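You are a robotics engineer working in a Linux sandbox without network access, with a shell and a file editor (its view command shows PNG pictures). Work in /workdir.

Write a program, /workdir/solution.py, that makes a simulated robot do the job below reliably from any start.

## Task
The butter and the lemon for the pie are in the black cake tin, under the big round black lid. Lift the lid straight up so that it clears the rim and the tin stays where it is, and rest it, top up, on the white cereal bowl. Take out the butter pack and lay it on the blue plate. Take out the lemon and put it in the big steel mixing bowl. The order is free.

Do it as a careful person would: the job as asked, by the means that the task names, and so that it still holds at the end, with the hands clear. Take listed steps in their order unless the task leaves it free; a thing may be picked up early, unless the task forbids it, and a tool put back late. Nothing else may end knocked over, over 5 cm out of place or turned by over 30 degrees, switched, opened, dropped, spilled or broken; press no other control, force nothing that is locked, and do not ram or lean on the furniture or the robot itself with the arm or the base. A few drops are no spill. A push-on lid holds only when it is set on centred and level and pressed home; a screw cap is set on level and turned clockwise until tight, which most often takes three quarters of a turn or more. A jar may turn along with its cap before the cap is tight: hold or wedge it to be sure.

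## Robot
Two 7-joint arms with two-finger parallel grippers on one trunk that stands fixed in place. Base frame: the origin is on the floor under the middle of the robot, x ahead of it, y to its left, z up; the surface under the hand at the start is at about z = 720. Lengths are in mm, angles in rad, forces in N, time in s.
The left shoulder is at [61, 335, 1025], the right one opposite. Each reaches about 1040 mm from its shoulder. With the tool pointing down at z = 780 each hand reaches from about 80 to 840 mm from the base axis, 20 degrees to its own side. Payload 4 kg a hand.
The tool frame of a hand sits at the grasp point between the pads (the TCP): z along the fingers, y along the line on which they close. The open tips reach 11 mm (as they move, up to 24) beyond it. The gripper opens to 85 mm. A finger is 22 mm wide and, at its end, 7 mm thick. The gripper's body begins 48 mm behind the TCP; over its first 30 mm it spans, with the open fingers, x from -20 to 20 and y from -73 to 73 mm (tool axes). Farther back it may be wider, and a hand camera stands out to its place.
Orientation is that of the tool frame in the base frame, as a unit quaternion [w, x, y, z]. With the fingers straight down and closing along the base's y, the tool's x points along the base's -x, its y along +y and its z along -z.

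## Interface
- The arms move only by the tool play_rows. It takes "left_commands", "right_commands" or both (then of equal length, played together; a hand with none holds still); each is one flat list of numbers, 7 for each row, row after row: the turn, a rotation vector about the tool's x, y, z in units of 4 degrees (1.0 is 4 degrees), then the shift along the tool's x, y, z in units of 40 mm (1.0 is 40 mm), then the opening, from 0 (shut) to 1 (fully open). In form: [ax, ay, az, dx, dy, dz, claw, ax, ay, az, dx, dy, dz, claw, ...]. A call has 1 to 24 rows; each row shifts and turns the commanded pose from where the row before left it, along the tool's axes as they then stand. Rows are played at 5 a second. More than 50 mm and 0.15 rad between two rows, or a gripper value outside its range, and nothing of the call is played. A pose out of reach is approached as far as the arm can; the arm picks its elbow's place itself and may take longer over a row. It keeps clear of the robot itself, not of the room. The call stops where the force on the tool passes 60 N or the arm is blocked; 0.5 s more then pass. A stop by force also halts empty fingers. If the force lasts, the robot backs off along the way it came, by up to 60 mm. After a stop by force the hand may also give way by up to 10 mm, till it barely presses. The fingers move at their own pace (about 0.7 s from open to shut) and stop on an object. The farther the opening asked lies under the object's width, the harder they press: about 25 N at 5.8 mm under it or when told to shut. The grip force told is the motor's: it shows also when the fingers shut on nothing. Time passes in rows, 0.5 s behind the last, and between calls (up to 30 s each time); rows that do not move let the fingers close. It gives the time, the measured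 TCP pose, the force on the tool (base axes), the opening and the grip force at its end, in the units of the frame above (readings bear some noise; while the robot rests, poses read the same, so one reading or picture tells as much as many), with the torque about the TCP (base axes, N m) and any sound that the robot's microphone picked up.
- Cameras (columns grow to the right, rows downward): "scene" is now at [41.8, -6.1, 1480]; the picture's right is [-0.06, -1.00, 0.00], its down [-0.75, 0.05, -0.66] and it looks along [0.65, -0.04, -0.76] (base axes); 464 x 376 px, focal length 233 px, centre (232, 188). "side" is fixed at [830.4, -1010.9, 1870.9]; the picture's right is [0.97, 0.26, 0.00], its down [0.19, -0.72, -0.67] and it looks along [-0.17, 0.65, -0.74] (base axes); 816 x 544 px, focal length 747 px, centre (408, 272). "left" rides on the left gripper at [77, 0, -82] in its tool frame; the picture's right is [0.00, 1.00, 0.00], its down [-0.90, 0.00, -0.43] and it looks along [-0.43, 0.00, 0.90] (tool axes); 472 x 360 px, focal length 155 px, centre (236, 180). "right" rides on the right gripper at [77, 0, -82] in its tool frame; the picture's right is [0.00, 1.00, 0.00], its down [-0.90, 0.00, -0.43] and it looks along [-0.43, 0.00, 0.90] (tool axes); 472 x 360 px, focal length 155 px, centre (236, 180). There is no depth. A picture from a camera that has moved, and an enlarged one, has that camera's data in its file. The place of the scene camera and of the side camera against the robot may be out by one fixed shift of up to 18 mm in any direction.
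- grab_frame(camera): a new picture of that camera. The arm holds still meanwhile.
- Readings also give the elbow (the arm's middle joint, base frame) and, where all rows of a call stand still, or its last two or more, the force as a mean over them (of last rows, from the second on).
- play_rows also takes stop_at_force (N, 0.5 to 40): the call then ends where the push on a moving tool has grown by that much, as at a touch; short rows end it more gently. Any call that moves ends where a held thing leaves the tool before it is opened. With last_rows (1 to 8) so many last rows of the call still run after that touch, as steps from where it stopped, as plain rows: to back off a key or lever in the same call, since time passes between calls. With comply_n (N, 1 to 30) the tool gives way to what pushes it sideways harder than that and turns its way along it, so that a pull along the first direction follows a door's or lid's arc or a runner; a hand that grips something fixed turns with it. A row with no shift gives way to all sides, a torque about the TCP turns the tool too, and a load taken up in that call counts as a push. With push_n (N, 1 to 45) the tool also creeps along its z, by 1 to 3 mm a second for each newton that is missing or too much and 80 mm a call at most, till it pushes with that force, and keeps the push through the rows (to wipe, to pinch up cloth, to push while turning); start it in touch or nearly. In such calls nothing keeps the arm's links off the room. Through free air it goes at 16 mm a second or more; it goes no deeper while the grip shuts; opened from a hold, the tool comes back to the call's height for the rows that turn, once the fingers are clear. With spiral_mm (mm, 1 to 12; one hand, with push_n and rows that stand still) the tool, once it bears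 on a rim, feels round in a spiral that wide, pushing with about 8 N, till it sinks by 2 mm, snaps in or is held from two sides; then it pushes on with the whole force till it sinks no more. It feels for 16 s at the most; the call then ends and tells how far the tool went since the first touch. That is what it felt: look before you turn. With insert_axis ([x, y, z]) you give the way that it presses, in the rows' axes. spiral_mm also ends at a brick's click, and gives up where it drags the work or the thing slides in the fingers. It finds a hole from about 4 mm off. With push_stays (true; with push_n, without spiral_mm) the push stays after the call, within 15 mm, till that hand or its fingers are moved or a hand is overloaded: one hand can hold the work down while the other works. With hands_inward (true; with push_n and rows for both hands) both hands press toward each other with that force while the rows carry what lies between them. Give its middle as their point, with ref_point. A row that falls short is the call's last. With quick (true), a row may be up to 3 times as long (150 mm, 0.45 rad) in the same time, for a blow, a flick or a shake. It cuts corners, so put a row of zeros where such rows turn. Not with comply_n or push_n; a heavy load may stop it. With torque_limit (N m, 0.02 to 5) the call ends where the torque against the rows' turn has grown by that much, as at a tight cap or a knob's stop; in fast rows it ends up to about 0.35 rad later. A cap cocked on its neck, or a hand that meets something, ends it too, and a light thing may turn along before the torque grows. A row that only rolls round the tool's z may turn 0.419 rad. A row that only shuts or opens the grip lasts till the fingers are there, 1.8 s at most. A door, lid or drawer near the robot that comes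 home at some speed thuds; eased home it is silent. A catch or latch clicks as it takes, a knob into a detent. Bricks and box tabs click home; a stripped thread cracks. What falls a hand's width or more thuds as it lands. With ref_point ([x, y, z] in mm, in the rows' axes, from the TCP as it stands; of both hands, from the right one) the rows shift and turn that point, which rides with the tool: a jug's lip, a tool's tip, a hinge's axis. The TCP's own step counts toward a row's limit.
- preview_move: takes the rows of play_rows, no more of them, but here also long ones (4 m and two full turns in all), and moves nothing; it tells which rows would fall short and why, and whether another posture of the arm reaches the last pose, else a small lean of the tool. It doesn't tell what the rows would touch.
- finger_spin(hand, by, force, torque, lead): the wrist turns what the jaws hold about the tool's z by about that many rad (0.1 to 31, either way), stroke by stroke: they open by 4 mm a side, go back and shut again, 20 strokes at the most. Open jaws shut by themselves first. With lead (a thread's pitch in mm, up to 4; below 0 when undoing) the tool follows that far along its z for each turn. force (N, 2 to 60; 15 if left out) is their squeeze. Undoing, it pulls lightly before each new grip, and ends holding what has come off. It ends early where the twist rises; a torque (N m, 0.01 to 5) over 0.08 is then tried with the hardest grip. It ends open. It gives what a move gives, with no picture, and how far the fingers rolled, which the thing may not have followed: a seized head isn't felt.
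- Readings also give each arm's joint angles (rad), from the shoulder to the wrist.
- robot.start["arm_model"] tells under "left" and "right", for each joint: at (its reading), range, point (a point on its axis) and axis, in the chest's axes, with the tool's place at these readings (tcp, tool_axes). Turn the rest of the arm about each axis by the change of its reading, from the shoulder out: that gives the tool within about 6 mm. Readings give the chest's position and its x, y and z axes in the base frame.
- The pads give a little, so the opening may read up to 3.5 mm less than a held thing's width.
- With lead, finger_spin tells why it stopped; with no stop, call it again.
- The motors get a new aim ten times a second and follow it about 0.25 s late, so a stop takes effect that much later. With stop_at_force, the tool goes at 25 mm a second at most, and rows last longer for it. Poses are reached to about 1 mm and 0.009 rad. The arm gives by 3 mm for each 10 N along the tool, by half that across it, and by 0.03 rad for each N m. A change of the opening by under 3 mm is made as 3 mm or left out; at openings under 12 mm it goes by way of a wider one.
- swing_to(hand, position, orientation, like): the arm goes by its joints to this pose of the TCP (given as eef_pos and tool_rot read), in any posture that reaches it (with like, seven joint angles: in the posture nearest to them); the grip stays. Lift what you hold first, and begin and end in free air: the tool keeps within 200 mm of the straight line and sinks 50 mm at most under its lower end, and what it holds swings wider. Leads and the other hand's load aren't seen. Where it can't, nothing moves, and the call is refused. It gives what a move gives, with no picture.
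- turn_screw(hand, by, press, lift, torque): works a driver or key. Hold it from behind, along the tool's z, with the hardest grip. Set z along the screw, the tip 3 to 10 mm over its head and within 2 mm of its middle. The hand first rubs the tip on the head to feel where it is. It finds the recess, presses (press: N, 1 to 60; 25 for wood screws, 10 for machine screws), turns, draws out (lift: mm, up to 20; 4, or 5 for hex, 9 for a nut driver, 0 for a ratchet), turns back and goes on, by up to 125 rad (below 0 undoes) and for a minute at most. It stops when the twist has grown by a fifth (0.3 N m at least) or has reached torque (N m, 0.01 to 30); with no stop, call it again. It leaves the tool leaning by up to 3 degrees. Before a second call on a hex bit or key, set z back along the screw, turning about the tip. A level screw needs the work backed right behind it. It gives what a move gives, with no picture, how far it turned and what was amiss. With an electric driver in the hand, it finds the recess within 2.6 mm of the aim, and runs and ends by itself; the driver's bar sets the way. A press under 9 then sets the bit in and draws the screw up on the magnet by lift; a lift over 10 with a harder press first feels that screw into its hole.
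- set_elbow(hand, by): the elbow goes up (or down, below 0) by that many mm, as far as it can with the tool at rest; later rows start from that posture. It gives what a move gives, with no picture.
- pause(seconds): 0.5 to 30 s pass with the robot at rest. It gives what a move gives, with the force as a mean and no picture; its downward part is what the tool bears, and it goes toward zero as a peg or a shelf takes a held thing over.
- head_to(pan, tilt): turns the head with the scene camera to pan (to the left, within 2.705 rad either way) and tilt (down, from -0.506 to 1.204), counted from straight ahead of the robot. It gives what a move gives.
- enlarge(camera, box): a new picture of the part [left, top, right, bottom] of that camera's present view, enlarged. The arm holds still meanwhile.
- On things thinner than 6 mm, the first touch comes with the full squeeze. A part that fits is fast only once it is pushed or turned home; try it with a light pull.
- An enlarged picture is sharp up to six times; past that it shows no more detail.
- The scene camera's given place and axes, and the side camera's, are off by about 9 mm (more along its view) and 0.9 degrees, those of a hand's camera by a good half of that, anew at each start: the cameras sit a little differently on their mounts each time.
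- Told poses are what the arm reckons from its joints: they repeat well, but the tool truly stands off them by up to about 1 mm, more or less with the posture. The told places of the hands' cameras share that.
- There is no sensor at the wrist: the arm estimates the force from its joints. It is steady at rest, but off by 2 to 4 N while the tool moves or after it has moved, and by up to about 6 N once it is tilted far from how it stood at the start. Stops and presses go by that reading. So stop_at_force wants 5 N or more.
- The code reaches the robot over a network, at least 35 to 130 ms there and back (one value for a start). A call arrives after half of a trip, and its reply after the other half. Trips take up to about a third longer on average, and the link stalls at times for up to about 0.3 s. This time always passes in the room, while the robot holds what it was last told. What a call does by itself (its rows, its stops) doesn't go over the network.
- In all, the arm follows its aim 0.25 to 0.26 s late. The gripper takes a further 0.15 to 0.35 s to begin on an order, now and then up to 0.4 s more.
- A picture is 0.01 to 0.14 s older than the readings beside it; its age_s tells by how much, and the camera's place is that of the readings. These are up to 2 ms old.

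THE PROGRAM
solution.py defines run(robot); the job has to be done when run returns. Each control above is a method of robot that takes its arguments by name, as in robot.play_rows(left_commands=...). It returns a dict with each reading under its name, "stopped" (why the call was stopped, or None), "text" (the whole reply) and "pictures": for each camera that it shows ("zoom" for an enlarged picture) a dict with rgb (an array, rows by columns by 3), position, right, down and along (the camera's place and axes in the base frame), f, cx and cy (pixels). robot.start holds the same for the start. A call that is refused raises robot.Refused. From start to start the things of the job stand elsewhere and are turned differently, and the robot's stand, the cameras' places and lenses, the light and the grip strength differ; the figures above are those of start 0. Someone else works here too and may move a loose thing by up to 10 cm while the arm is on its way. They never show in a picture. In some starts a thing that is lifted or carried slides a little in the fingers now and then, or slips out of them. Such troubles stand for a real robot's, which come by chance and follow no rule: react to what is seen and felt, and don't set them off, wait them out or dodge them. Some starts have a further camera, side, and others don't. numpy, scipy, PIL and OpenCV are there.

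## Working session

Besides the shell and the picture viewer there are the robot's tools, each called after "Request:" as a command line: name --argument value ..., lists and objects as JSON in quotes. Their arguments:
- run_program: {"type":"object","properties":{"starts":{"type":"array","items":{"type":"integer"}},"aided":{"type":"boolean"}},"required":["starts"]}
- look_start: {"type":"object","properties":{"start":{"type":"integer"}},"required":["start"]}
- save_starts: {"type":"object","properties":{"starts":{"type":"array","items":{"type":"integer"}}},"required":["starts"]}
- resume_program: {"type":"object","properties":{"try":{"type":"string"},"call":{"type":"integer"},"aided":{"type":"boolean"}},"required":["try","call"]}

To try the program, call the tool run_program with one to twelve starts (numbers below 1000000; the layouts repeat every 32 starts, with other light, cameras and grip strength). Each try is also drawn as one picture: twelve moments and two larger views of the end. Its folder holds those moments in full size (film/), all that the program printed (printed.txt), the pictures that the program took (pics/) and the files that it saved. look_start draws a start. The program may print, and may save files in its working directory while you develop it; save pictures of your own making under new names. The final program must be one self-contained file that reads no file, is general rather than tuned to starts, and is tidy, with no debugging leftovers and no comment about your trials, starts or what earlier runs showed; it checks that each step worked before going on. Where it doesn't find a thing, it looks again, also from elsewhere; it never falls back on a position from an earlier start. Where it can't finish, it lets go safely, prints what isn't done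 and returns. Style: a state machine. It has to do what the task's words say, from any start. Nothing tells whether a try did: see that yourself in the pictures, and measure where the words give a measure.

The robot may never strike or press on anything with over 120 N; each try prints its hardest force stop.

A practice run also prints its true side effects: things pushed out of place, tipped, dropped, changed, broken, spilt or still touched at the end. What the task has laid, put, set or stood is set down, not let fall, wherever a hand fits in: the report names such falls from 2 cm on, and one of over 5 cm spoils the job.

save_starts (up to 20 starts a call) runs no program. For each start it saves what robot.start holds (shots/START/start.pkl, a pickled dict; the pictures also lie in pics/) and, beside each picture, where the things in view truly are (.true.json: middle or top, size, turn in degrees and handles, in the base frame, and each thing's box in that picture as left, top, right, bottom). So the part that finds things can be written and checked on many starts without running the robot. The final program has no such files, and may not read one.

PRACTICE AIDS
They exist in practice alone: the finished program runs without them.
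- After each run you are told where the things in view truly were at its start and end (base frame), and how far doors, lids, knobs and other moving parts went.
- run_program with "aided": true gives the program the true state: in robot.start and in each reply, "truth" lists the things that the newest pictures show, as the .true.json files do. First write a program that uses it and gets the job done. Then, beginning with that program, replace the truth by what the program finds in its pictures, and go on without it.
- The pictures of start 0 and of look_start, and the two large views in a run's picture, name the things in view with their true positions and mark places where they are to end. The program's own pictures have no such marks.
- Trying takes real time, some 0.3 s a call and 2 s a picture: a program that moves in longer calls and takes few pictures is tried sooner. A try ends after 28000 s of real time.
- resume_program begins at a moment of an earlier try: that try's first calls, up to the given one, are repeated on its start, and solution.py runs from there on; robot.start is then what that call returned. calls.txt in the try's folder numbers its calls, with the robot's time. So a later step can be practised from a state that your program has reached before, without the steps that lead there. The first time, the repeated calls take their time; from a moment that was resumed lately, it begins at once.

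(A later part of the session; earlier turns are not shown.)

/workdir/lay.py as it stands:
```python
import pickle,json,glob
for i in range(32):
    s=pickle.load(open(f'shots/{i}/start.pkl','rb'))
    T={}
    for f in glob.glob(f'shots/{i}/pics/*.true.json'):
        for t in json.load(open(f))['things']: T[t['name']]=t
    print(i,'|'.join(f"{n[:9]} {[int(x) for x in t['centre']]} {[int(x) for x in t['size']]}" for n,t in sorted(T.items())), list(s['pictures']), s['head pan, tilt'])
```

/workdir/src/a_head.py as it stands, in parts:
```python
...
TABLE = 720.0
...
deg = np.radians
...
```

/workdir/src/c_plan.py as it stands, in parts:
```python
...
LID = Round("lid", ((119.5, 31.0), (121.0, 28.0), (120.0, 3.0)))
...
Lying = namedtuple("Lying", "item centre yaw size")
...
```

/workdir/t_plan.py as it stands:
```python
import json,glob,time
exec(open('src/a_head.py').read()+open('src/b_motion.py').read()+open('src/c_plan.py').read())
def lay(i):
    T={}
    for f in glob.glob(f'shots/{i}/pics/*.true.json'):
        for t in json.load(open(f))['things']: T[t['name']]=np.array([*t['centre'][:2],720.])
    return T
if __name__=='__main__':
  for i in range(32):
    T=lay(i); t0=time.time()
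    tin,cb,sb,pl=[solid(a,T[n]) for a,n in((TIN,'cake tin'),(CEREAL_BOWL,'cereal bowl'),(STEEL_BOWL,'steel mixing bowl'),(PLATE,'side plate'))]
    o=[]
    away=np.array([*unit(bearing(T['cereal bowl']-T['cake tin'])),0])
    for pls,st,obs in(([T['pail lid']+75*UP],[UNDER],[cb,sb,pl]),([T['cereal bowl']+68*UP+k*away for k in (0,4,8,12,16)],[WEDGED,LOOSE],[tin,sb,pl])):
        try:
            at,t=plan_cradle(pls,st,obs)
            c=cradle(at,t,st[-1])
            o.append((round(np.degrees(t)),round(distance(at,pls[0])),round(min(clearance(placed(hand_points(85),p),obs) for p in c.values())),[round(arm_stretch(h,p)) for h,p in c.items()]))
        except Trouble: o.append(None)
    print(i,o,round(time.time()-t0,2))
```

```bash
cd /workdir && cat src/c_plan.py && cat ex.py && cat t_plan2.py lib.py mont.py
```

```text
# ---------------------------------------------------------------- shapes and clearance

# Round things, as (radius, height over their foot) from the rim down.
Round = namedtuple("Round", "name rings")
LID = Round("lid", ((119.5, 31.0), (121.0, 28.0), (120.0, 3.0)))
TIN = Round("cake tin", ((104.5, 75.0), (100.0, 3.0)))
CEREAL_BOWL = Round("cereal bowl", ((74.5, 67.0), (69.0, 42.0), (56.0, 18.0), (36.0, 0.0)))
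PLATE = Round("plate", ((99.5, 19.0), (60.0, 0.0)))
STEEL_BOWL = Round("steel bowl", ((129.0, 124.0), (114.0, 80.0), (98.0, 48.0), (78.0, 20.0), (58.0, 0.0)))
TIN_TOP, CEREAL_BOWL_TOP = TABLE + 75.0, TABLE + 68.0
FLOOR = TABLE + 4.0                                     # inside the tin and the steel bowl
PLATE_FLOOR = TABLE + 9.0
TIN_INSIDE = ((95.0, FLOOR), (100.0, TIN_TOP))
STEEL_BOWL_INSIDE = ((56.0, FLOOR), (71.0, TABLE + 19), (82.0, TABLE + 32), (96.0, TABLE + 54),
                     (109.0, TABLE + 80), (118.0, TABLE + 103), (124.0, TABLE + 125))
CAMERA_IN_TOOL = np.array([77.0, 0.0, -82.0])


def tip_length(gap):
    """How far the finger tips reach beyond the TCP."""
    return np.sqrt(57.0 ** 2 - (gap / 2 - 5.2) ** 2) - 32.1


def hand_points(gap):
    """Points on the outline of the hand, in the tool frame."""
    h, tip = gap / 2, tip_length(gap)
    bars = (  # half width in x, then the two ends as (y, z)
        (11, (h, tip), (h, tip - 38)), (11, (h + 7.5, tip), (h + 7.5, tip - 38)),
        (8, (h + 13.5, tip - 7), (h + 13.5, tip - 40)), (15, (h + 16, tip - 42), (h + 32.5, tip - 47)),
        (15, (h + 32.5, tip - 47), (62 + gap / 9, tip - 100)), (20, (h + 8, tip - 45), (13, -78)),
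        (15, (0, -50), (22, -50)), (15, (42, -80), (38, -103)))
    points = [(x, side * y, z) for half, a, b in bars for y, z in np.linspace(a, b, 6)
              for x in (-half, 0, half) for side in (-1, 1)]
    points += [(*(37.5 * unit(angle)), z) for angle in deg(np.arange(0, 360, 22.5)) for z in range(-103, -240, -12)]
    points += itertools.product((-54,), (-18, 0, 18), (-84, -96, -108, -120))
    points += itertools.product((63, 97), (-14, 14), (-84, -115))
    points += itertools.product((77,), (-48, 0, 48), (-144, -167))
    return np.array(points, float)


def placed(points, pose):
    return pose[:3] + points @ axes(pose).T


def corner_distance(a, b):
    """Signed distance from a convex corner, given the distances from its two faces."""
    return np.hypot(np.maximum(a, 0), np.maximum(b, 0)) + np.minimum(np.maximum(a, b), 0)


def solid(thing, at):
    """A function that gives the distance of points from a round thing standing at a place."""
    radius, top = max(ring[0] for ring in thing.rings), at[2] + thing.rings[0][1] + 1
    return lambda p: corner_distance(np.hypot(*(p[:, :2] - at[:2]).T) - radius, p[:, 2] - top)


def hollow(inside, at):
    """A function that gives the distance of points from the wall of a vessel that they reach into."""
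    radii, heights = np.array(inside).T
    slope = np.gradient(radii, heights)

    def gap(p):
        r = np.hypot(*(p[:, :2] - at[:2]).T)
        to_wall = (np.interp(p[:, 2], heights, radii) - r) / np.hypot(1, np.interp(p[:, 2], heights, slope))
        return np.minimum(corner_distance(to_wall, p[:, 2] - heights[-1]), p[:, 2] - heights[0])
    return gap


def clearance(points, obstacles):
    return min([points[:, 2].min() - TABLE] + [obstacle(points).min() for obstacle in obstacles])


def view_pose(hand, target, away, yaw=None):
    """The most upright pose within reach from which the hand's camera sees the target, clear of the fingers."""
    outward = bearing(target - SHOULDER[hand])
    yaw = hand_yaw(hand, PARK[hand][3] if yaw is None else yaw)
    in_tool = CAMERA_IN_TOOL + away * np.array([-0.1, 0.0, 1.0])
    for lean in deg(np.arange(0, 56, 4)):
        pose = pose_with(target, in_tool, yaw, lean * unit(outward))
        pose[2] = max(pose[2], TRAVEL_Z)
        if arm_stretch(hand, pose) < ARM_SPAN[1] - 20:
            break
    return within_reach(hand, pose)


# ---------------------------------------------------------------- planning: the lid

CRADLE_LEAN = deg(40)
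# Stances of the two hands: the TCPs' height over the lid's underside, and their distance from its axis.
HOVER = (150.0, 144.0)
READY = (29.5, 144.0)       # beside the lid, in line with the next
UNDER = (-7.5, 113.0)       # tips under its edge, clear of the tin
WEDGED = (-15.5, 100.5)     # the lid sits between fingers and knuckles
SQUEEZED = (-15.5, 97.0)    # as commanded, so that the arms press a little
LOOSE = (-18.0, 105.0)      # just off the lid
CARRY_Z = TABLE + 170.0     # of the lid's underside


def cradle(at, turn, stance):
    """Both hands' poses about a lid whose underside is centred at a point."""
    poses = {}
    for hand, yaw in (("left", deg(270) + turn), ("right", deg(90) + turn)):
        inward = unit(yaw)
        poses[hand] = np.array([*(at[:2] - stance[1] * inward), at[2] + stance[0], yaw, *(CRADLE_LEAN * inward)])
    return poses


def plan_cradle(places, stances, obstacles):
    """Choose a place for the lid (the first is the best) and the turn of the pair of hands about it."""
    points = hand_points(FULL_GAP)
    options = []
    for at, turn in itertools.product(places, deg(np.arange(-60, 76, 3))):
        poses = [item for stance in (READY, *stances) for item in cradle(at, turn, stance).items()]
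        room = min(clearance(placed(points, pose), obstacles) for _, pose in poses)
        poses += cradle(np.array([*at[:2], CARRY_Z]), turn, READY).items()
        reach = min(reach_margin(*item) for item in poses)
        if room > 2 and reach > 0:
            merit = min(room, 12) + min(reach, 50) / 8 - 5 * abs(turn) - 0.6 * distance(at, places[0])
            options.append((merit, at, turn))
    if not options:
        raise Trouble("the two hands cannot both get to the lid's place")
    return max(options, key=lambda option: option[0])[1:]


# ---------------------------------------------------------------- planning: lemon and butter

# size is (length, width, height); holds are how far the finger tips go past the middle, the best first.
Item = namedtuple("Item", "name hand size corner_radius holds lean")
LEMON = Item("lemon", "right", (86.0, 58.0, 57.0), 28.0, (14.0, 9.0, 4.0), 0.0)
BUTTER = Item("butter", "left", (100.0, 62.0, 40.0), 2.0, (11.0, 5.0, -3.0, -7.0, -10.0), deg(20))
Lying = namedtuple("Lying", "item centre yaw size")
Grasp = namedtuple("Grasp", "pose gap firm lying")
FIRM_HOLD = 5.0


def item_solid(lying):
    """A function that gives the distance of points from the lemon or the butter."""
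    turn = Rotation.from_rotvec(lying.yaw * UP).as_matrix()
    radius = lying.item.corner_radius

    def gap(p):
        q = np.abs((p - lying.centre) @ turn) - np.array(lying.size) / 2 + radius
        return np.linalg.norm(np.maximum(q, 0), axis=1) + np.minimum(q.max(axis=1), 0) - radius
    return gap


def plan_grasp(lying, obstacles):
    """The best grasp across the item's width that leaves the hand clear of the obstacles."""
    item, width = lying.item, lying.size[1]
    closed = hand_points(width)
    opened = {gap: hand_points(gap) for gap in {min(width + extra, FULL_GAP) for extra in (9, 14, 22)}}
    skews = (0, -15, 15) if item is LEMON else (0,)
    options = []
    for flip, skew, lean, shift, hold in itertools.product(
            (0, np.pi), deg(skews), deg((0, 10, 20, -10, -20, 30, -30)), (0, -7, 7), item.holds):
        yaw = hand_yaw(item.hand, lying.yaw + flip + skew)
        point = lying.centre + shift * np.array([*unit(yaw), 0])
        pose = pose_with(point, np.array([0, 0, tip_length(width) - hold]), yaw, lean * unit(yaw))
        if min(reach_margin(item.hand, pose), reach_margin(item.hand, raised(pose, 70))) < 0:
            continue
        closed_room = clearance(placed(closed, pose), obstacles)
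        for gap, points in opened.items():
            room = min(closed_room, clearance(placed(points, pose), obstacles))
            merit = (4 * min(room, 2.5) + min(room, 6) + min(gap - width, 16) / 4 + 0.35 * hold
                     - 6 * abs(lean - item.lean) - 8 * abs(skew) - 0.3 * abs(shift)
                     - 0.5 * abs(yaw - MIDDLE_YAW[item.hand]))
            if room > -1:
                options.append((merit, Grasp(pose, gap, hold >= FIRM_HOLD, lying)))
    if not options:
        raise Trouble("the hand cannot get round the " + item.name)
    return max(options, key=lambda option: option[0])[1]


def held_point(grasp):
    """The middle of the held item in the tool frame."""
    return axes(grasp.pose).T @ (grasp.lying.centre - grasp.pose[:3])


def plan_laying(grasp, at, obstacles):
    """The pose that lays the held item on the surface at a point, the way up that it lay before."""
    hand = grasp.lying.item.hand
    centre = at + UP * grasp.lying.size[2] / 2
    outward = unit(bearing(at - SHOULDER[hand]))
    points = hand_points(grasp.gap)
    options = []
    for turn, tip_over, short in itertools.product(deg(np.arange(-180, 180, 10)), deg((0, 6, 12)), (0, 15, 30)):
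        lean = Rotation.from_rotvec(turn * UP).apply([*grasp.pose[4:], 0])[:2] + tip_over * outward
        yaw = hand_yaw(hand, grasp.pose[3] + turn)
        pose = pose_with(centre - short * np.array([*outward, 0]), held_point(grasp), yaw, lean)
        if min(reach_margin(hand, pose), reach_margin(hand, raised(pose, 50))) < 0:
            continue
        room = clearance(placed(points, pose)[points[:, 2] < -20], obstacles)
        if room > 2:
            merit = (min(room, 20) + 10 * lean @ outward + 2 * unit(yaw) @ outward - 100 * tip_over - 0.5 * short)
            options.append((merit, pose))
    if not options:
        raise Trouble("the place for the %s is out of reach" % grasp.lying.item.name)
    return max(options, key=lambda option: option[0])[1]


def plan_bowl(grasp, bowl):
    """The pose that brings the held lemon lowest into the steel bowl, and how far it then is from touching."""
    hand, lying = grasp.lying.item.hand, grasp.lying
    wall = hollow(STEEL_BOWL_INSIDE, bowl)
    outward = bearing(bowl - SHOULDER[hand])
    yaw = hand_yaw(hand, outward)
    hand_outline = hand_points(lying.size[1] + 12)
    skin = np.array([[np.cos(a) * lying.size[0] / 2, 0, np.sin(a) * lying.size[2] / 2]
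                     for a in deg(np.arange(0, 360, 15))]) + held_point(grasp)
    heights = np.arange(FLOOR + 26, TABLE + 130, 1.5)
    options = []
    for lean, offset in itertools.product(deg(np.arange(0, 56, 2.5)), np.arange(-96, 41, 4)):
        centre = np.array([*(bowl[:2] + offset * unit(outward)), 0.0])
        base = pose_with(centre, held_point(grasp), yaw, lean * unit(outward))
        body, fruit = placed(hand_outline, base), placed(skin, base)
        if arm_stretch(hand, raised(base, FLOOR + 45)) > ARM_SPAN[1]:
            continue
        for z in heights:
            room, gap = wall(body + z * UP).min(), wall(fruit + z * UP).min()
            if room > 4 and gap > 0:
                if reach_margin(hand, raised(base, z)) >= 0:
                    merit = -z - gap + 0.3 * min(room, 20) - 0.03 * abs(offset) - 3 * abs(lean - deg(15))
                    options.append((merit, raised(base, z), gap, room))
                break
    if not options:
        raise Trouble("the steel bowl is out of reach")
    return max(options, key=lambda option: option[0])[1:]


def tr(src,n):
    l=[t for t in src['truth'] if t['name']==n]
    return l[0] if l else None
def rep(a,tag):
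    L=a.now
    print(tag,[ (np.round(a.pose(h)[:3],1).tolist(),L[h+'_ft_force']) for h in HANDS],[(t['name'][:4],t['centre'],t['tilt']) for t in L['truth'] if t['name'][:4] in('pail','cake')],L['stopped'])
def glide(a,A,B,n,**kw):
    return a.follow({h:[A[h]+s*(B[h]-A[h]) for s in eased(n)] for h in HANDS},**kw)
def run(robot):
    a=Arms(robot)
    at0=np.array([*tr(robot.start,'pail lid')['centre'][:2],795.])
    k=int(robot.start['head pan, tilt'][0]*1000)
    err={-63:[0,4,0],-307:[4,0,0],180:[-3,-3,2],-51:[0,-6,-2]}[k]
    at=at0+err
    print('err',err)
    a.move(cradle(at,0,HOVER)); a.move(cradle(at,0,READY))
    a.attempt(cradle(at,0,(-7.5,113)),step=10); rep(a,'under')
    cur=cradle(at,0,(-7.5,113))
    for st,n in [((18,113),6),((40,97),8),((80,97),6)]:
        nx=cradle(at,0,st); glide(a,cur,nx,n); cur=nx; rep(a,st)
    d=np.array([*tr(robot.start,'cereal bowl')['centre'][:2],788.])
    for st,n in [((87,97),20),((-5,97),10),((-15,97),5),((-18,105),4),(READY,8)]:
        nx=cradle(d,0,st); glide(a,cur,nx,n); cur=nx; rep(a,st)
        if k==-51: break
exec(open('t_plan.py').read().split("if __name__")[0])
np.set_printoptions(precision=1,suppress=True)
def ps(p): return np.r_[p[:3],np.degrees(p[3:])]
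for i in range(32):
    T=lay(i); t0=time.time(); c=T['cake tin']
    obs=[hollow(TIN_INSIDE,c),solid(LID,T['cereal bowl']+68*UP),solid(STEEL_BOWL,T['steel mixing bowl'])]
    le=Lying(LEMON,c+[-3,-54,32],deg(90),LEMON.size); bu=Lying(BUTTER,c+[0,40,24],0,BUTTER.size); b2=Lying(BUTTER,c+[0,5,24],0,BUTTER.size)
    g=plan_grasp(le,obs+[item_solid(bu)]); g2=plan_grasp(bu,obs); g3=plan_grasp(b2,obs)
    t1=time.time()
    p,gap,room=plan_bowl(g,T['steel mixing bowl']); t2=time.time()
    lp=plan_laying(g3,T['side plate']+9*UP,[solid(TIN,c),solid(STEEL_BOWL,T['steel mixing bowl'])])
    cen=p[:3]+axes(p)@held_point(g)
    if i in(0,11,12,2,24): print('  lemon',ps(g.pose),g.gap,g.firm,'butter',ps(g2.pose),g2.gap,g2.firm,ps(g3.pose),g3.gap,g3.firm)
    print(i,'bowl d',round(distance(T['steel mixing bowl'],SHOULDER['right'])),cen-T['steel mixing bowl'],round(np.degrees(np.hypot(*p[4:]))),round(gap),round(room),'lay',ps(lp),round(t1-t0,1),round(t2-t1,1))
import numpy as np
from scipy.spatial.transform import Rotation as Rot
from PIL import Image
def qmat(q): return Rot.from_quat([q[1],q[2],q[3],q[0]]).as_matrix()
def mquat(R):
    x,y,z,w=Rot.from_matrix(R).as_quat(); return [float(w),float(x),float(y),float(z)]
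def frame(z,y):
    z=np.array(z,float); z/=np.linalg.norm(z); y=np.array(y,float); y-=z*(y@z); y/=np.linalg.norm(y)
    return np.column_stack([np.cross(y,z),y,z])
class B:
    def __init__(s,robot):
        s.r=robot; s.last=robot.start
        s.claw={h:min(1,robot.start[h+'_finger_gap']/85) for h in('left','right')}
    def pose(s,h): return np.array(s.last[h+'_eef_pos']),qmat(s.last[h+'_tool_rot'])
    def rows(s,h,p,R,claw,step=40,astep=0.13,n=None):
        p0,R0=s.pose(h); p=np.array(p,float)
        if R is None: R=R0
        rv=Rot.from_matrix(R0.T@R).as_rotvec()
        if n is None: n=max(1,int(np.ceil(max(np.linalg.norm(p-p0)/step,np.linalg.norm(rv)/astep))))
        out=[]
        for i in range(n):
            Ri=R0@Rot.from_rotvec(rv*i/n).as_matrix()
            out.append([*(np.degrees(rv/n)/4),*(Ri.T@(p-p0)/n/40),claw])
        return out
    def go(s,h,p,R=None,claw=None,step=40,astep=0.13,**kw):
        if claw is not None: s.claw[h]=claw
        rows=s.rows(h,p,R,s.claw[h],step,astep)
        for i in range(0,len(rows),24):
            s.last=s.r.play_rows(**{h+'_commands':[float(x) for r in rows[i:i+24] for x in r]},**kw)
            if s.last['stopped']: break
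        s.rep(h,p)
        return s.last
    def rep(s,h,p=None):
        L=s.last
        print(h,'to',None if p is None else np.round(p,1),'at',L[h+'_eef_pos'],L[h+'_tool_rot'],'F',L[h+'_ft_force'],'T',L[h+'_ft_torque'],'gap',L[h+'_finger_gap'],L[h+'_finger_force'],'q',L[h+'_joint angles'],'stop',L['stopped'])
    def grip(s,h,c):
        s.claw[h]=c
        s.last=s.r.play_rows(**{h+'_commands':[0,0,0,0,0,0,c]}); s.rep(h); return s.last
def proj(pic,P):
    d=np.array(P,float)-pic['position']; z=d@pic['along']
    return np.stack([pic['cx']+pic['f']*(d@pic['right'])/z,pic['cy']+pic['f']*(d@pic['down'])/z],-1)
def zoom(b,cam,P,half):
    pic=b.r.grab_frame(camera=cam)['pictures'][cam]
    u,v=proj(pic,P); H,W=pic['rgb'].shape[:2]
    box=[int(max(0,u-half)),int(max(0,v-half*.78)),int(min(W,u+half)),int(min(H,v+half*.78))]
    return b.r.enlarge(camera=cam,box=box)
def cradle(c,phi,t,spread):
    """c: centre of lid's underside"""
    out={}
    for h,sg in(('left',1),('right',-1)):
        u=sg*np.array([-np.sin(phi),np.cos(phi),0])
        z=-u*np.sin(t)+np.array([0,0,-np.cos(t)])
        x=-u*np.cos(t)+np.array([0,0,np.sin(t)])
        R=np.column_stack([x,np.cross(z,x),z])
        out[h]=(np.array(c)+u*(113.3+spread)-11*x+4*z,R)
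    return out
def go2(b,T,step=40,astep=.13,claw=1,**kw):
    n=max(len(b.rows(h,*T[h],claw,step,astep)) for h in T)
    rows={h:b.rows(h,*T[h],claw,n=n) for h in T}
    for i in range(0,n,24):
        b.last=b.r.play_rows(**{h+'_commands':[float(x) for r in rows[h][i:i+24] for x in r] for h in T},**kw)
        if b.last['stopped']: break
    for h in T: b.rep(h,T[h][0])
    print('   ',[(t['name'][:6],t['centre'],t['tilt']) for t in b.last.get('truth',[]) if t['name'][:4] in('pail','cake')])
def tr(robot,n,src=None):
    return np.array([t for t in (src or robot.start)['truth'] if t['name']==n][0]['centre'])
import sys
from PIL import Image, ImageDraw
def mont(files,out,cols=3,w=None):
    ims=[Image.open(f).convert('RGB') for f in files]
    if w: ims=[i.resize((w,int(i.height*w/i.width)),Image.LANCZOS) for i in ims]
    W=max(i.width for i in ims);H=max(i.height for i in ims)
    m=Image.new('RGB',(W*cols,H*((len(ims)+cols-1)//cols)))
    for k,(i,f) in enumerate(zip(ims,files)):
        m.paste(i,(W*(k%cols),H*(k//cols))); ImageDraw.Draw(m).text((W*(k%cols)+3,H*(k//cols)+3),f.replace('runs/','').replace('/pics','')[-34:],fill=(255,255,0))
    m.save(out)
if __name__=='__main__':
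    mont(sys.argv[4:],sys.argv[1],int(sys.argv[2]),int(sys.argv[3]) or None)
```

View /workdir/start0/pics/000_scene.png

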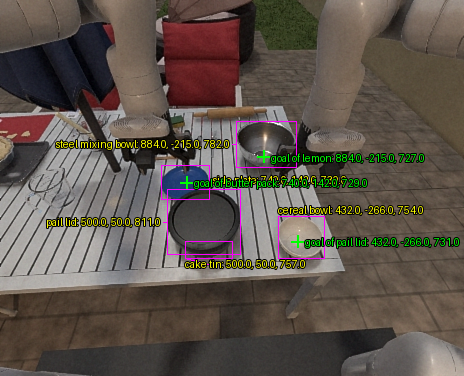

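```bash
cd /workdir && cat t_plan.py | head -30; python3 lay.py 2>/dev/null | head -40; ls shots/0 shots/0/pics runs runs/010*; nproc; free -g
```

```text
import json,glob,time
exec(open('src/a_head.py').read()+open('src/b_motion.py').read()+open('src/c_plan.py').read())
def lay(i):
    T={}
    for f in glob.glob(f'shots/{i}/pics/*.true.json'):
        for t in json.load(open(f))['things']: T[t['name']]=np.array([*t['centre'][:2],720.])
    return T
if __name__=='__main__':
  for i in range(32):
    T=lay(i); t0=time.time()
    tin,cb,sb,pl=[solid(a,T[n]) for a,n in((TIN,'cake tin'),(CEREAL_BOWL,'cereal bowl'),(STEEL_BOWL,'steel mixing bowl'),(PLATE,'side plate'))]
    o=[]
    away=np.array([*unit(bearing(T['cereal bowl']-T['cake tin'])),0])
    for pls,st,obs in(([T['pail lid']+75*UP],[UNDER],[cb,sb,pl]),([T['cereal bowl']+68*UP+k*away for k in (0,4,8,12,16)],[WEDGED,LOOSE],[tin,sb,pl])):
        try:
            at,t=plan_cradle(pls,st,obs)
            c=cradle(at,t,st[-1])
            o.append((round(np.degrees(t)),round(distance(at,pls[0])),round(min(clearance(placed(hand_points(85),p),obs) for p in c.values())),[round(arm_stretch(h,p)) for h,p in c.items()]))
        except Trouble: o.append(None)
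    print(i,o,round(time.time()-t0,2))
0 cake tin [500, 50, 757] [210, 207, 75]|cereal bo [432, -266, 754] [150, 148, 68]|pail lid [500, 50, 811] [242, 242, 32]|side plat [740, 142, 730] [200, 197, 20]|steel mix [884, -215, 782] [260, 256, 125] ['scene', 'right', 'left', 'side'] [-0.063, 0.857]
1 cake tin [500, 100, 757] [210, 207, 75]|cereal bo [417, -190, 754] [150, 148, 68]|pail lid [500, 100, 811] [242, 242, 32]|side plat [760, 150, 730] [200, 197, 20]|steel mix [837, -189, 782] [260, 256, 125] ['scene', 'right', 'left', 'side'] [-0.307, 0.763]
2 cake tin [350, 150, 757] [210, 207, 75]|cereal bo [302, -238, 754] [150, 148, 68]|pail lid [350, 150, 811] [242, 242, 32]|side plat [610, 200, 730] [200, 197, 20]|steel mix [852, -138, 782] [260, 256, 125] ['scene', 'right', 'left', 'side'] [0.18, 0.963]
3 cake tin [350, 150, 757] [210, 207, 75]|cereal bo [286, -202, 754] [150, 148, 68]|pail lid [350, 150, 811] [242, 242, 32]|side plat [598, 295, 730] [200, 197, 20]|steel mix [860, -116, 782] [260, 256, 125] ['scene', 'right', 'left', 'side'] [-0.051, 0.935]
4 cake tin [500, 150, 757] [210, 207, 75]|cereal bo [438, -210, 754] [150, 148, 68]|pail lid [500, 150, 811] [242, 242, 32]|side plat [742, 411, 730] [200, 197, 20]|steel mix [870, -132, 782] [260, 256, 125] ['scene', 'right', 'left', 'side'] [0.002, 0.773]
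5 cake tin [350, 150, 757] [210, 207, 75]|cereal bo [465, -139, 754] [150, 148, 68]|pail lid [350, 150, 811] [242, 242, 32]|side plat [610, 200, 730] [200, 197, 20]|steel mix [838, -94, 782] [260, 256, 125] ['scene', 'right', 'left', 'side'] [-0.019, 0.909]
6 cake tin [500, 100, 757] [210, 207, 75]|cereal bo [493, -261, 754] [150, 148, 68]|pail lid [500, 100, 811] [242, 242, 32]|side plat [739, 250, 730] [200, 197, 20]|steel mix [961, -191, 782] [260, 256, 125] ['scene', 'right', 'left', 'side'] [0.129, 0.784]
7 cake tin [500, 50, 757] [210, 207, 75]|cereal bo [567, -342, 754] [150, 148, 68]|pail lid [500, 50, 811] [242, 242, 32]|side plat [676, 295, 730] [200, 197, 20]|steel mix [872, -217, 782] [260, 256, 125] ['scene', 'right', 'left', 'side'] [0.016, 0.791]
8 cake tin [500, 100, 757] [210, 207, 75]|cereal bo [437, -223, 754] [150, 148, 68]|pail lid [500, 100, 811] [242, 242, 32]|side plat [752, 118, 730] [200, 197, 20]|steel mix [911, -164, 782] [260, 256, 125] ['scene', 'right', 'left', 'side'] [-0.119, 0.918]
9 cake tin [550, 100, 757] [210, 207, 75]|cereal bo [574, -143, 754] [150, 148, 68]|pail lid [550, 100, 811] [242, 242, 32]|side plat [788, 245, 730] [200, 197, 20]|steel mix [961, -129, 782] [260, 256, 125] ['scene', 'right', 'left', 'side'] [0.201, 0.737]
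10 cake tin [500, 100, 757] [210, 207, 75]|cereal bo [728, -134, 754] [150, 148, 68]|pail lid [500, 100, 811] [242, 242, 32]|side plat [709, 380, 730] [200, 197, 20]|steel mix [991, -135, 782] [260, 256, 125] ['scene', 'right', 'left', 'side'] [0.129, 0.929]
11 cake tin [450, 100, 757] [210, 207, 75]|cereal bo [428, -129, 754] [150, 148, 68]|pail lid [450, 100, 811] [242, 242, 32]|side plat [710, 150, 730] [200, 197, 20]|steel mix [806, -142, 782] [260, 256, 125] ['scene', 'right', 'left', 'side'] [-0.272, 0.998]
12 cake tin [550, 150, 757] [210, 207, 75]|cereal bo [491, -233, 754] [150, 148, 68]|pail lid [550, 150, 811] [242, 242, 32]|side plat [768, 140, 730] [200, 197, 20]|steel mix [756, -147, 782] [260, 256, 125] ['scene', 'right', 'left', 'side'] [-0.188, 0.871]
13 cake tin [500, 150, 757] [210, 207, 75]|cereal bo [445, -198, 754] [150, 148, 68]|pail lid [500, 150, 811] [242, 242, 32]|side plat [739, 395, 730] [200, 197, 20]|steel mix [986, -96, 782] [260, 256, 125] ['scene', 'right', 'left', 'side'] [0.269, 0.956]
14 cake tin [500, 100, 757] [210, 207, 75]|cereal bo [622, -239, 754] [150, 148, 68]|pail lid [500, 100, 811] [242, 242, 32]|side plat [742, 103, 730] [200, 197, 20]|steel mix [927, -204, 782] [260, 256, 125] ['scene', 'right', 'left', 'side'] [-0.014, 0.787]
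15 cake tin [500, 100, 757] [210, 207, 75]|cereal bo [447, -161, 754] [150, 148, 68]|pail lid [500, 100, 811] [242, 242, 32]|side plat [754, 209, 730] [200, 197, 20]|steel mix [765, -200, 782] [260, 256, 125] ['scene', 'right', 'left', 'side'] [-0.175, 0.97]
16 cake tin [500, 100, 757] [210, 207, 75]|cereal bo [536, -270, 754] [150, 148, 68]|pail lid [500, 100, 811] [242, 242, 32]|side plat [750, 188, 730] [200, 197, 20]|steel mix [851, -156, 782] [260, 256, 125] ['scene', 'right', 'left', 'side'] [-0.185, 0.719]
17 cake tin [500, 100, 757] [210, 207, 75]|cereal bo [474, -219, 754] [150, 148, 68]|pail lid [500, 100, 811] [242, 242, 32]|side plat [745, 225, 730] [200, 197, 20]|steel mix [906, -212, 782] [260, 256, 125] ['scene', 'right', 'left', 'side'] [0.037, 0.78]
18 cake tin [350, 150, 757] [210, 207, 75]|cereal bo [325, -214, 754] [150, 148, 68]|pail lid [350, 150, 811] [242, 242, 32]|side plat [610, 200, 730] [200, 197, 20]|steel mix [885, -144, 782] [260, 256, 125] ['scene', 'right', 'left', 'side'] [0.215, 0.958]
19 cake tin [500, 100, 757] [210, 207, 75]|cereal bo [425, -262, 754] [150, 148, 68]|pail lid [500, 100, 811] [242, 242, 32]|side plat [756, 186, 730] [200, 197, 20]|steel mix [1000, -194, 782] [260, 256, 125] ['scene', 'right', 'left', 'side'] [-0.182, 0.93]
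20 cake tin [500, 100, 757] [210, 207, 75]|cereal bo [463, -166, 754] [150, 148, 68]|pail lid [500, 100, 811] [242, 242, 32]|side plat [749, 210, 730] [200, 197, 20]|steel mix [988, -176, 782] [260, 256, 125] ['scene', 'right', 'left', 'side'] [-0.072, 0.805]
21 cake tin [500, 100, 757] [210, 207, 75]|cereal bo [451, -259, 754] [150, 148, 68]|pail lid [500, 100, 811] [242, 242, 32]|side plat [760, 150, 730] [200, 197, 20]|steel mix [893, -127, 782] [260, 256, 125] ['scene', 'right', 'left', 'side'] [-0.325, 1.005]
22 cake tin [550, 100, 757] [210, 207, 75]|cereal bo [562, -275, 754] [150, 148, 68]|pail lid [550, 100, 811] [242, 242, 32]|side plat [791, 245, 730] [200, 197, 20]|steel mix [981, -192, 782] [260, 256, 125] ['scene', 'right', 'left', 'side'] [-0.131, 0.703]
23 cake tin [550, 100, 757] [210, 207, 75]|cereal bo [694, -282, 754] [150, 148, 68]|pail lid [550, 100, 811] [242, 242, 32]|side plat [798, 206, 730] [200, 197, 20]|steel mix [997, -167, 782] [260, 256, 125] ['scene', 'right', 'left', 'side'] [-0.012, 0.754]
24 cake tin [450, 50, 757] [210, 207, 75]|cereal bo [408, -176, 754] [150, 148, 68]|pail lid [450, 50, 811] [242, 242, 32]|side plat [694, 208, 730] [200, 197, 20]|steel mix [768, -230, 782] [260, 256, 125] ['scene', 'right', 'left', 'side'] [-0.138, 0.955]
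25 cake tin [450, 50, 757] [210, 207, 75]|cereal bo [607, -342, 754] [150, 148, 68]|pail lid [450, 50, 811] [242, 242, 32]|side plat [687, 134, 730] [200, 197, 20]|steel mix [897, -218, 782] [260, 256, 125] ['scene', 'right', 'left', 'side'] [-0.182, 0.846]
26 cake tin [500, 100, 757] [210, 207, 75]|cereal bo [449, -171, 754] [150, 148, 68]|pail lid [500, 100, 811] [242, 242, 32]|side plat [748, 290, 730] [200, 197, 20]|steel mix [919, -236, 782] [260, 256, 125] ['scene', 'right', 'left', 'side'] [-0.126, 0.937]
27 cake tin [500, 100, 757] [210, 207, 75]|cereal bo [591, -225, 754] [150, 148, 68]|pail lid [500, 100, 811] [242, 242, 32]|side plat [656, 361, 730] [200, 197, 20]|steel mix [881, -165, 782] [260, 256, 125] ['scene', 'right', 'left', 'side'] [0.056, 0.932]
28 cake tin [500, 50, 757] [210, 207, 75]|cereal bo [666, -232, 754] [150, 148, 68]|pail lid [500, 50, 811] [242, 242, 32]|side plat [734, 151, 730] [200, 197, 20]|steel mix [976, -229, 782] [260, 256, 125] ['scene', 'right', 'left', 'side'] [-0.175, 0.789]
29 cake tin [450, 150, 757] [210, 207, 75]|cereal bo [403, -222, 754] [150, 148, 68]|pail lid [450, 150, 811] [242, 242, 32]|side plat [716, 234, 730] [200, 197, 20]|steel mix [764, -185, 782] [260, 256, 125] ['scene', 'right', 'left', 'side'] [-0.255, 0.923]
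30 cake tin [500, 150, 757] [210, 207, 75]|cereal bo [521, -196, 754] [150, 148, 68]|pail lid [500, 150, 811] [242, 242, 32]|side plat [728, 262, 730] [200, 197, 20]|steel mix [886, -163, 782] [260, 256, 125] ['scene', 'right', 'left', 'side'] [0.147, 0.744]
31 cake tin [550, 150, 757] [210, 207, 75]|cereal bo [559, -99, 754] [150, 148, 68]|pail lid [550, 150, 811] [242, 242, 32]|side plat [810, 200, 730] [200, 197, 20]|steel mix [955, -175, 782] [260, 256, 125] ['scene', 'right', 'left', 'side'] [0.038, 0.869]
runs:
003_start0
004_start0
005_start0
006_start0
007_start12
008_start0
009_start0
010_start0
010_start1
010_start2
010_start3

runs/010_start0:
calls.txt
film
film.png
pics
printed.txt
solution.py

runs/010_start1:
calls.txt
film
film.png
pics
printed.txt
solution.py

runs/010_start2:
calls.txt
film
film.png
pics
printed.txt
solution.py

runs/010_start3:
calls.txt
film
film.png
pics
printed.txt
solution.py

shots/0:
pics
start.pkl

shots/0/pics:
000_left.json
000_left.png
000_left.true.json
000_right.json
000_right.png
000_right.true.json
000_scene.json
000_scene.png
000_scene.true.json
000_side.json
000_side.png
000_side.true.json
2
               total        used        free      shared  buff/cache   available
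Mem:               3           0           3           0           0           3
Swap:              0           0           0
```

```bash
cd /workdir && df -h . | tail -1; cat runs/010_start0/calls.txt | head -20; ls runs/009_start0/pics | head; python3 - <<'E'
import pickle,numpy as np
for i in range(0,32,4):
    s=pickle.load(open(f'shots/{i}/start.pkl','rb'))
    print(i,s['left_eef_pos'],s['left_tool_rot'],s['right_eef_pos'],s['right_tool_rot'],s['chest position'],s['pictures']['scene']['f'],s['pictures']['left']['f'],s['pictures']['right']['f'])
print(s.keys()); print(s['pictures']['left'].keys())
E
cat runs/010_start0/printed.txt | tail -30 | cut -c1-260
```

```text
/dev/vda        252G  1.6G   80G   2% /
1 3.2 s play_rows
2 6.3 s play_rows
3 7.9 s play_rows
4 9.9 s play_rows
5 11.7 s play_rows
6 14.0 s play_rows
7 15.8 s play_rows
8 20.5 s play_rows
9 23.1 s play_rows
10 24.7 s play_rows
11 26.2 s play_rows
12 28.4 s play_rows
000_left.json
000_left.png
000_right.json
000_right.png
000_scene.json
000_scene.png
000_side.json
000_side.png
0 [445.8, 113.8, 1100.8] [0.0, 0.0, 1.0, -0.001] [414.0, -199.5, 1085.3] [0.0, 0.0, 1.0, 0.0] [-0.0, -0.1, 1024.7] 232.6 155.0 155.0
4 [407.1, 214.1, 1091.7] [0.0, 0.0, 1.0, 0.0] [432.9, -155.2, 1146.1] [0.0, 0.0, 1.0, 0.0] [-0.1, 0.0, 1024.9] 176.5 155.0 155.0
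8 [427.1, 170.5, 1077.6] [0.0, 0.0, 1.0, 0.0] [489.7, -235.7, 1058.0] [0.0, 0.001, 1.0, 0.001] [0.0, 0.0, 1024.7] 177.2 155.0 155.0
12 [411.8, 203.0, 1090.6] [-0.001, 0.002, 1.0, 0.0] [426.2, -172.6, 1114.8] [0.0, 0.0, 1.0, 0.0] [-0.1, -0.1, 1024.8] 202.6 155.0 155.0
16 [405.6, 216.1, 1115.0] [0.0, 0.001, 1.0, 0.0] [411.4, -206.0, 1145.9] [0.0, 0.0, 1.0, 0.001] [0.0, 0.0, 1024.9] 175.8 155.0 155.0
20 [420.8, 186.0, 1084.8] [0.0, 0.0, 1.0, 0.0] [421.4, -185.2, 1151.5] [0.0, 0.001, 1.0, 0.0] [0.0, -0.1, 1024.8] 210.8 155.0 155.0
24 [353.5, 128.3, 1164.4] [0.0, 0.0, 1.0, 0.0] [413.1, -201.9, 1080.3] [0.001, -0.001, 1.0, 0.0] [0.0, 0.1, 1024.7] 215.1 155.0 155.0
28 [492.9, 228.7, 1058.1] [0.0, 0.001, 1.0, 0.0] [432.0, -157.8, 1082.3] [0.0, 0.0, 1.0, 0.0] [-0.1, 0.1, 1024.8] 190.0 155.0 155.0
dict_keys(['stopped', 'text', 'time_s', 'left_eef_pos', 'left_tool_rot', 'left_ft_force', 'left_ft_torque', 'left_finger_gap', 'left_finger_force', 'left_joint angles', 'left_elbow', 'right_eef_pos', 'right_tool_rot', 'right_ft_force', 'right_ft_torque', 'right_finger_gap', 'right_finger_force', 'right_joint angles', 'right_elbow', 'chest position', 'chest axes', 'head pan, tilt', 'pictures', 'arm_model'])
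dict_keys(['position', 'right', 'down', 'along', 'f', 'cx', 'cy', 'age_s', 'rgb'])
err [0, 4, 0]
under [([498.9, 167.3, 788.3], [0.2, 1.1, 0.2]), ([499.5, -59.2, 788.0], [0.3, 0.4, -2.4])] [('pail', [500.0, 51.0, 811.0], 0), ('cake', [500.0, 50.0, 757.0], 0)] None
(18, 113) [([499.9, 167.9, 812.9], [1.6, 0.7, -0.1]), ([499.6, -59.4, 813.1], [-0.3, -1.1, -2.9])] [('pail', [501.0, 52.0, 832.0], 1), ('cake', [500.0, 50.0, 757.0], 0)] None
(40, 97) [([500.5, 154.7, 835.1], [1.2, 6.3, -1.2]), ([500.2, -46.3, 834.7], [-1.0, -6.0, -3.0])] [('pail', [501.0, 54.0, 866.0], 0), ('cake', [500.0, 50.0, 757.0], 0)] None
(80, 97) [([500.7, 154.6, 874.5], [1.4, 6.3, 0.0]), ([500.1, -46.4, 875.0], [-0.3, -5.5, -2.7])] [('pail', [501.0, 54.0, 906.0], 0), ('cake', [500.0, 50.0, 757.0], 0)] None
(87, 97) [([431.9, -165.8, 873.4], [2.4, 6.4, -1.1]), ([431.8, -366.2, 874.6], [-0.8, -5.3, -3.3])] [('pail', [432.0, -266.0, 905.0], 0), ('cake', [500.0, 50.0, 757.0], 0)] None
(-5, 97) [([432.0, -165.3, 781.5], [2.8, 5.9, -0.6]), ([432.8, -366.1, 782.5], [-2.1, -5.0, -3.1])] [('pail', [433.0, -266.0, 813.0], 0), ('cake', [500.0, 50.0, 757.0], 0)] None
(-15, 97) [([432.8, -165.7, 772.4], [2.8, 6.2, 1.8]), ([432.9, -366.1, 773.1], [-1.0, -4.8, -3.0])] [('pail', [433.0, -266.0, 804.0], 0), ('cake', [500.0, 50.0, 757.0], 0)] None
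(-18, 105) [([429.4, -160.5, 769.1], [1.2, 0.8, 0.0]), ([432.4, -371.8, 769.4], [-0.4, 1.4, -3.6])] [('pail', [432.0, -267.0, 804.0], 0), ('cake', [500.0, 50.0, 757.0], 0)] None
(26.0, 144.0) [([429.6, -120.6, 813.0], [1.9, -0.4, -0.1]), ([432.6, -411.2, 812.9], [1.2, 0.3, -1.8])] [('pail', [432.0, -267.0, 804.0], 0), ('cake', [500.0, 50.0, 757.0], 0)] None
```

```bash
cd /workdir && cat > src/d_truth.py <<'E'
# development stand-in for perception: answers from the truth and logs the pictures
import json
TRUE_NAME = {"lid": "pail lid", "cake tin": "cake tin", "cereal bowl": "cereal bowl", "plate": "side plate",
             "steel bowl": "steel mixing bowl", "lemon": "lemon", "butter": "butter pack"}
LOG = []


class View:
    def __init__(self, reply, camera):
        self.truth = {t["name"]: t for t in reply["truth"]}
        self.camera = camera


class Eyes:
    def __init__(self, robot):
        self.robot = robot

    def look(self, camera, tag=""):
        reply = self.robot.grab_frame(camera=camera)
        LOG.append(dict(tag=tag, camera=camera, truth=reply["truth"], time=reply["time_s"]))
        json.dump(LOG, open("log.json", "w"))
        return View(reply, camera)

    def zoom(self, tag=""):
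        reply = self.robot.enlarge(camera="scene", box=[70, 57, 394, 319])
        LOG.append(dict(tag=tag, camera="zoom", truth=reply.get("truth"), time=reply.get("time_s")))

    def find(self, view, thing, z, near=None):
        t = view.truth.get(TRUE_NAME[thing.name])
        if t:
            return np.array([*t["centre"][:2], t["centre"][2] - 16 if thing is LID else TABLE], float)

    def find_item(self, view, item):
        t = view.truth.get(TRUE_NAME[item.name])
        if t:
            return Lying(item, np.array(t["centre"], float), deg(t["yaw"]), item.size)
E
python3 - <<'E'
import json,glob
for f in glob.glob('/workdir/runs/00[3-9]*/printed.txt'):
    s=open(f).read()
    i=s.find("'lemon'")
    if i>0: print(f,s[i-20:i+700]); break
E
cat shots/0/pics/000_left.true.json | head -c 1500
```

```text
/workdir/runs/005_start0/printed.txt , 740.0]}, {'name': 'lemon', 'centre': [497.0, -4.0, 752.0], 'corners': [[526.0, -11.0, 754.0], [497.0, 42.0, 753.0], [469.0, -2.0, 750.0], [497.0, -43.0, 752.0]], 'top_z': 781.0}, {'name': 'steel mixing bowl', 'centre': [884.0, -215.0, 782.0], 'size': [260.0, 256.0, 125.0], 'yaw': -134.0, 'tilt': 0, 'foot_top_z': [720.0, 845.0]}, {'name': 'cake tin', 'centre': [500.0, 50.0, 757.0], 'size': [210.0, 207.0, 75.0], 'yaw': -90.0, 'tilt': 0, 'foot_top_z': [720.0, 795.0]}, {'name': 'pastry brush', 'centre': [910.0, 220.0, 726.0], 'size': [206.0, 36.0, 11.0], 'yaw': -87.0, 'tilt': 0, 'foot_top_z': [720.0, 731.0], 'handles': [[908.0, 258.0, 725.0]]}]

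{"time_s": 0.0, "things": [{"name": "pail lid", "centre": [500.0, 50.0, 811.0], "size": [242.0, 242.0, 32.0], "yaw": -90.0, "tilt": 0, "foot_top_z": [795.0, 827.0], "box": [160, 113, 259, 207]}, {"name": "cereal bowl", "centre": [432.0, -266.0, 754.0], "size": [150.0, 148.0, 68.0], "yaw": 70.0, "tilt": 0, "foot_top_z": [720.0, 788.0], "box": [51, 103, 120, 165]}, {"name": "side plate", "centre": [740.0, 142.0, 730.0], "size": [200.0, 197.0, 20.0], "yaw": 175.0, "tilt": 0, "foot_top_z": [720.0, 740.0], "box": [216, 197, 271, 241]}, {"name": "steel mixing bowl", "centre": [884.0, -215.0, 782.0], "size": [260.0, 256.0, 125.0], "yaw": -134.0, "tilt": 0, "foot_top_z": [720.0, 845.0], "box": [99, 235, 179, 297]}, {"name": "cake tin", "centre": [500.0, 50.0, 757.0], "size": [210.0, 207.0, 75.0], "yaw": -90.0, "tilt": 0, "foot_top_z": [720.0, 795.0]}]}
```

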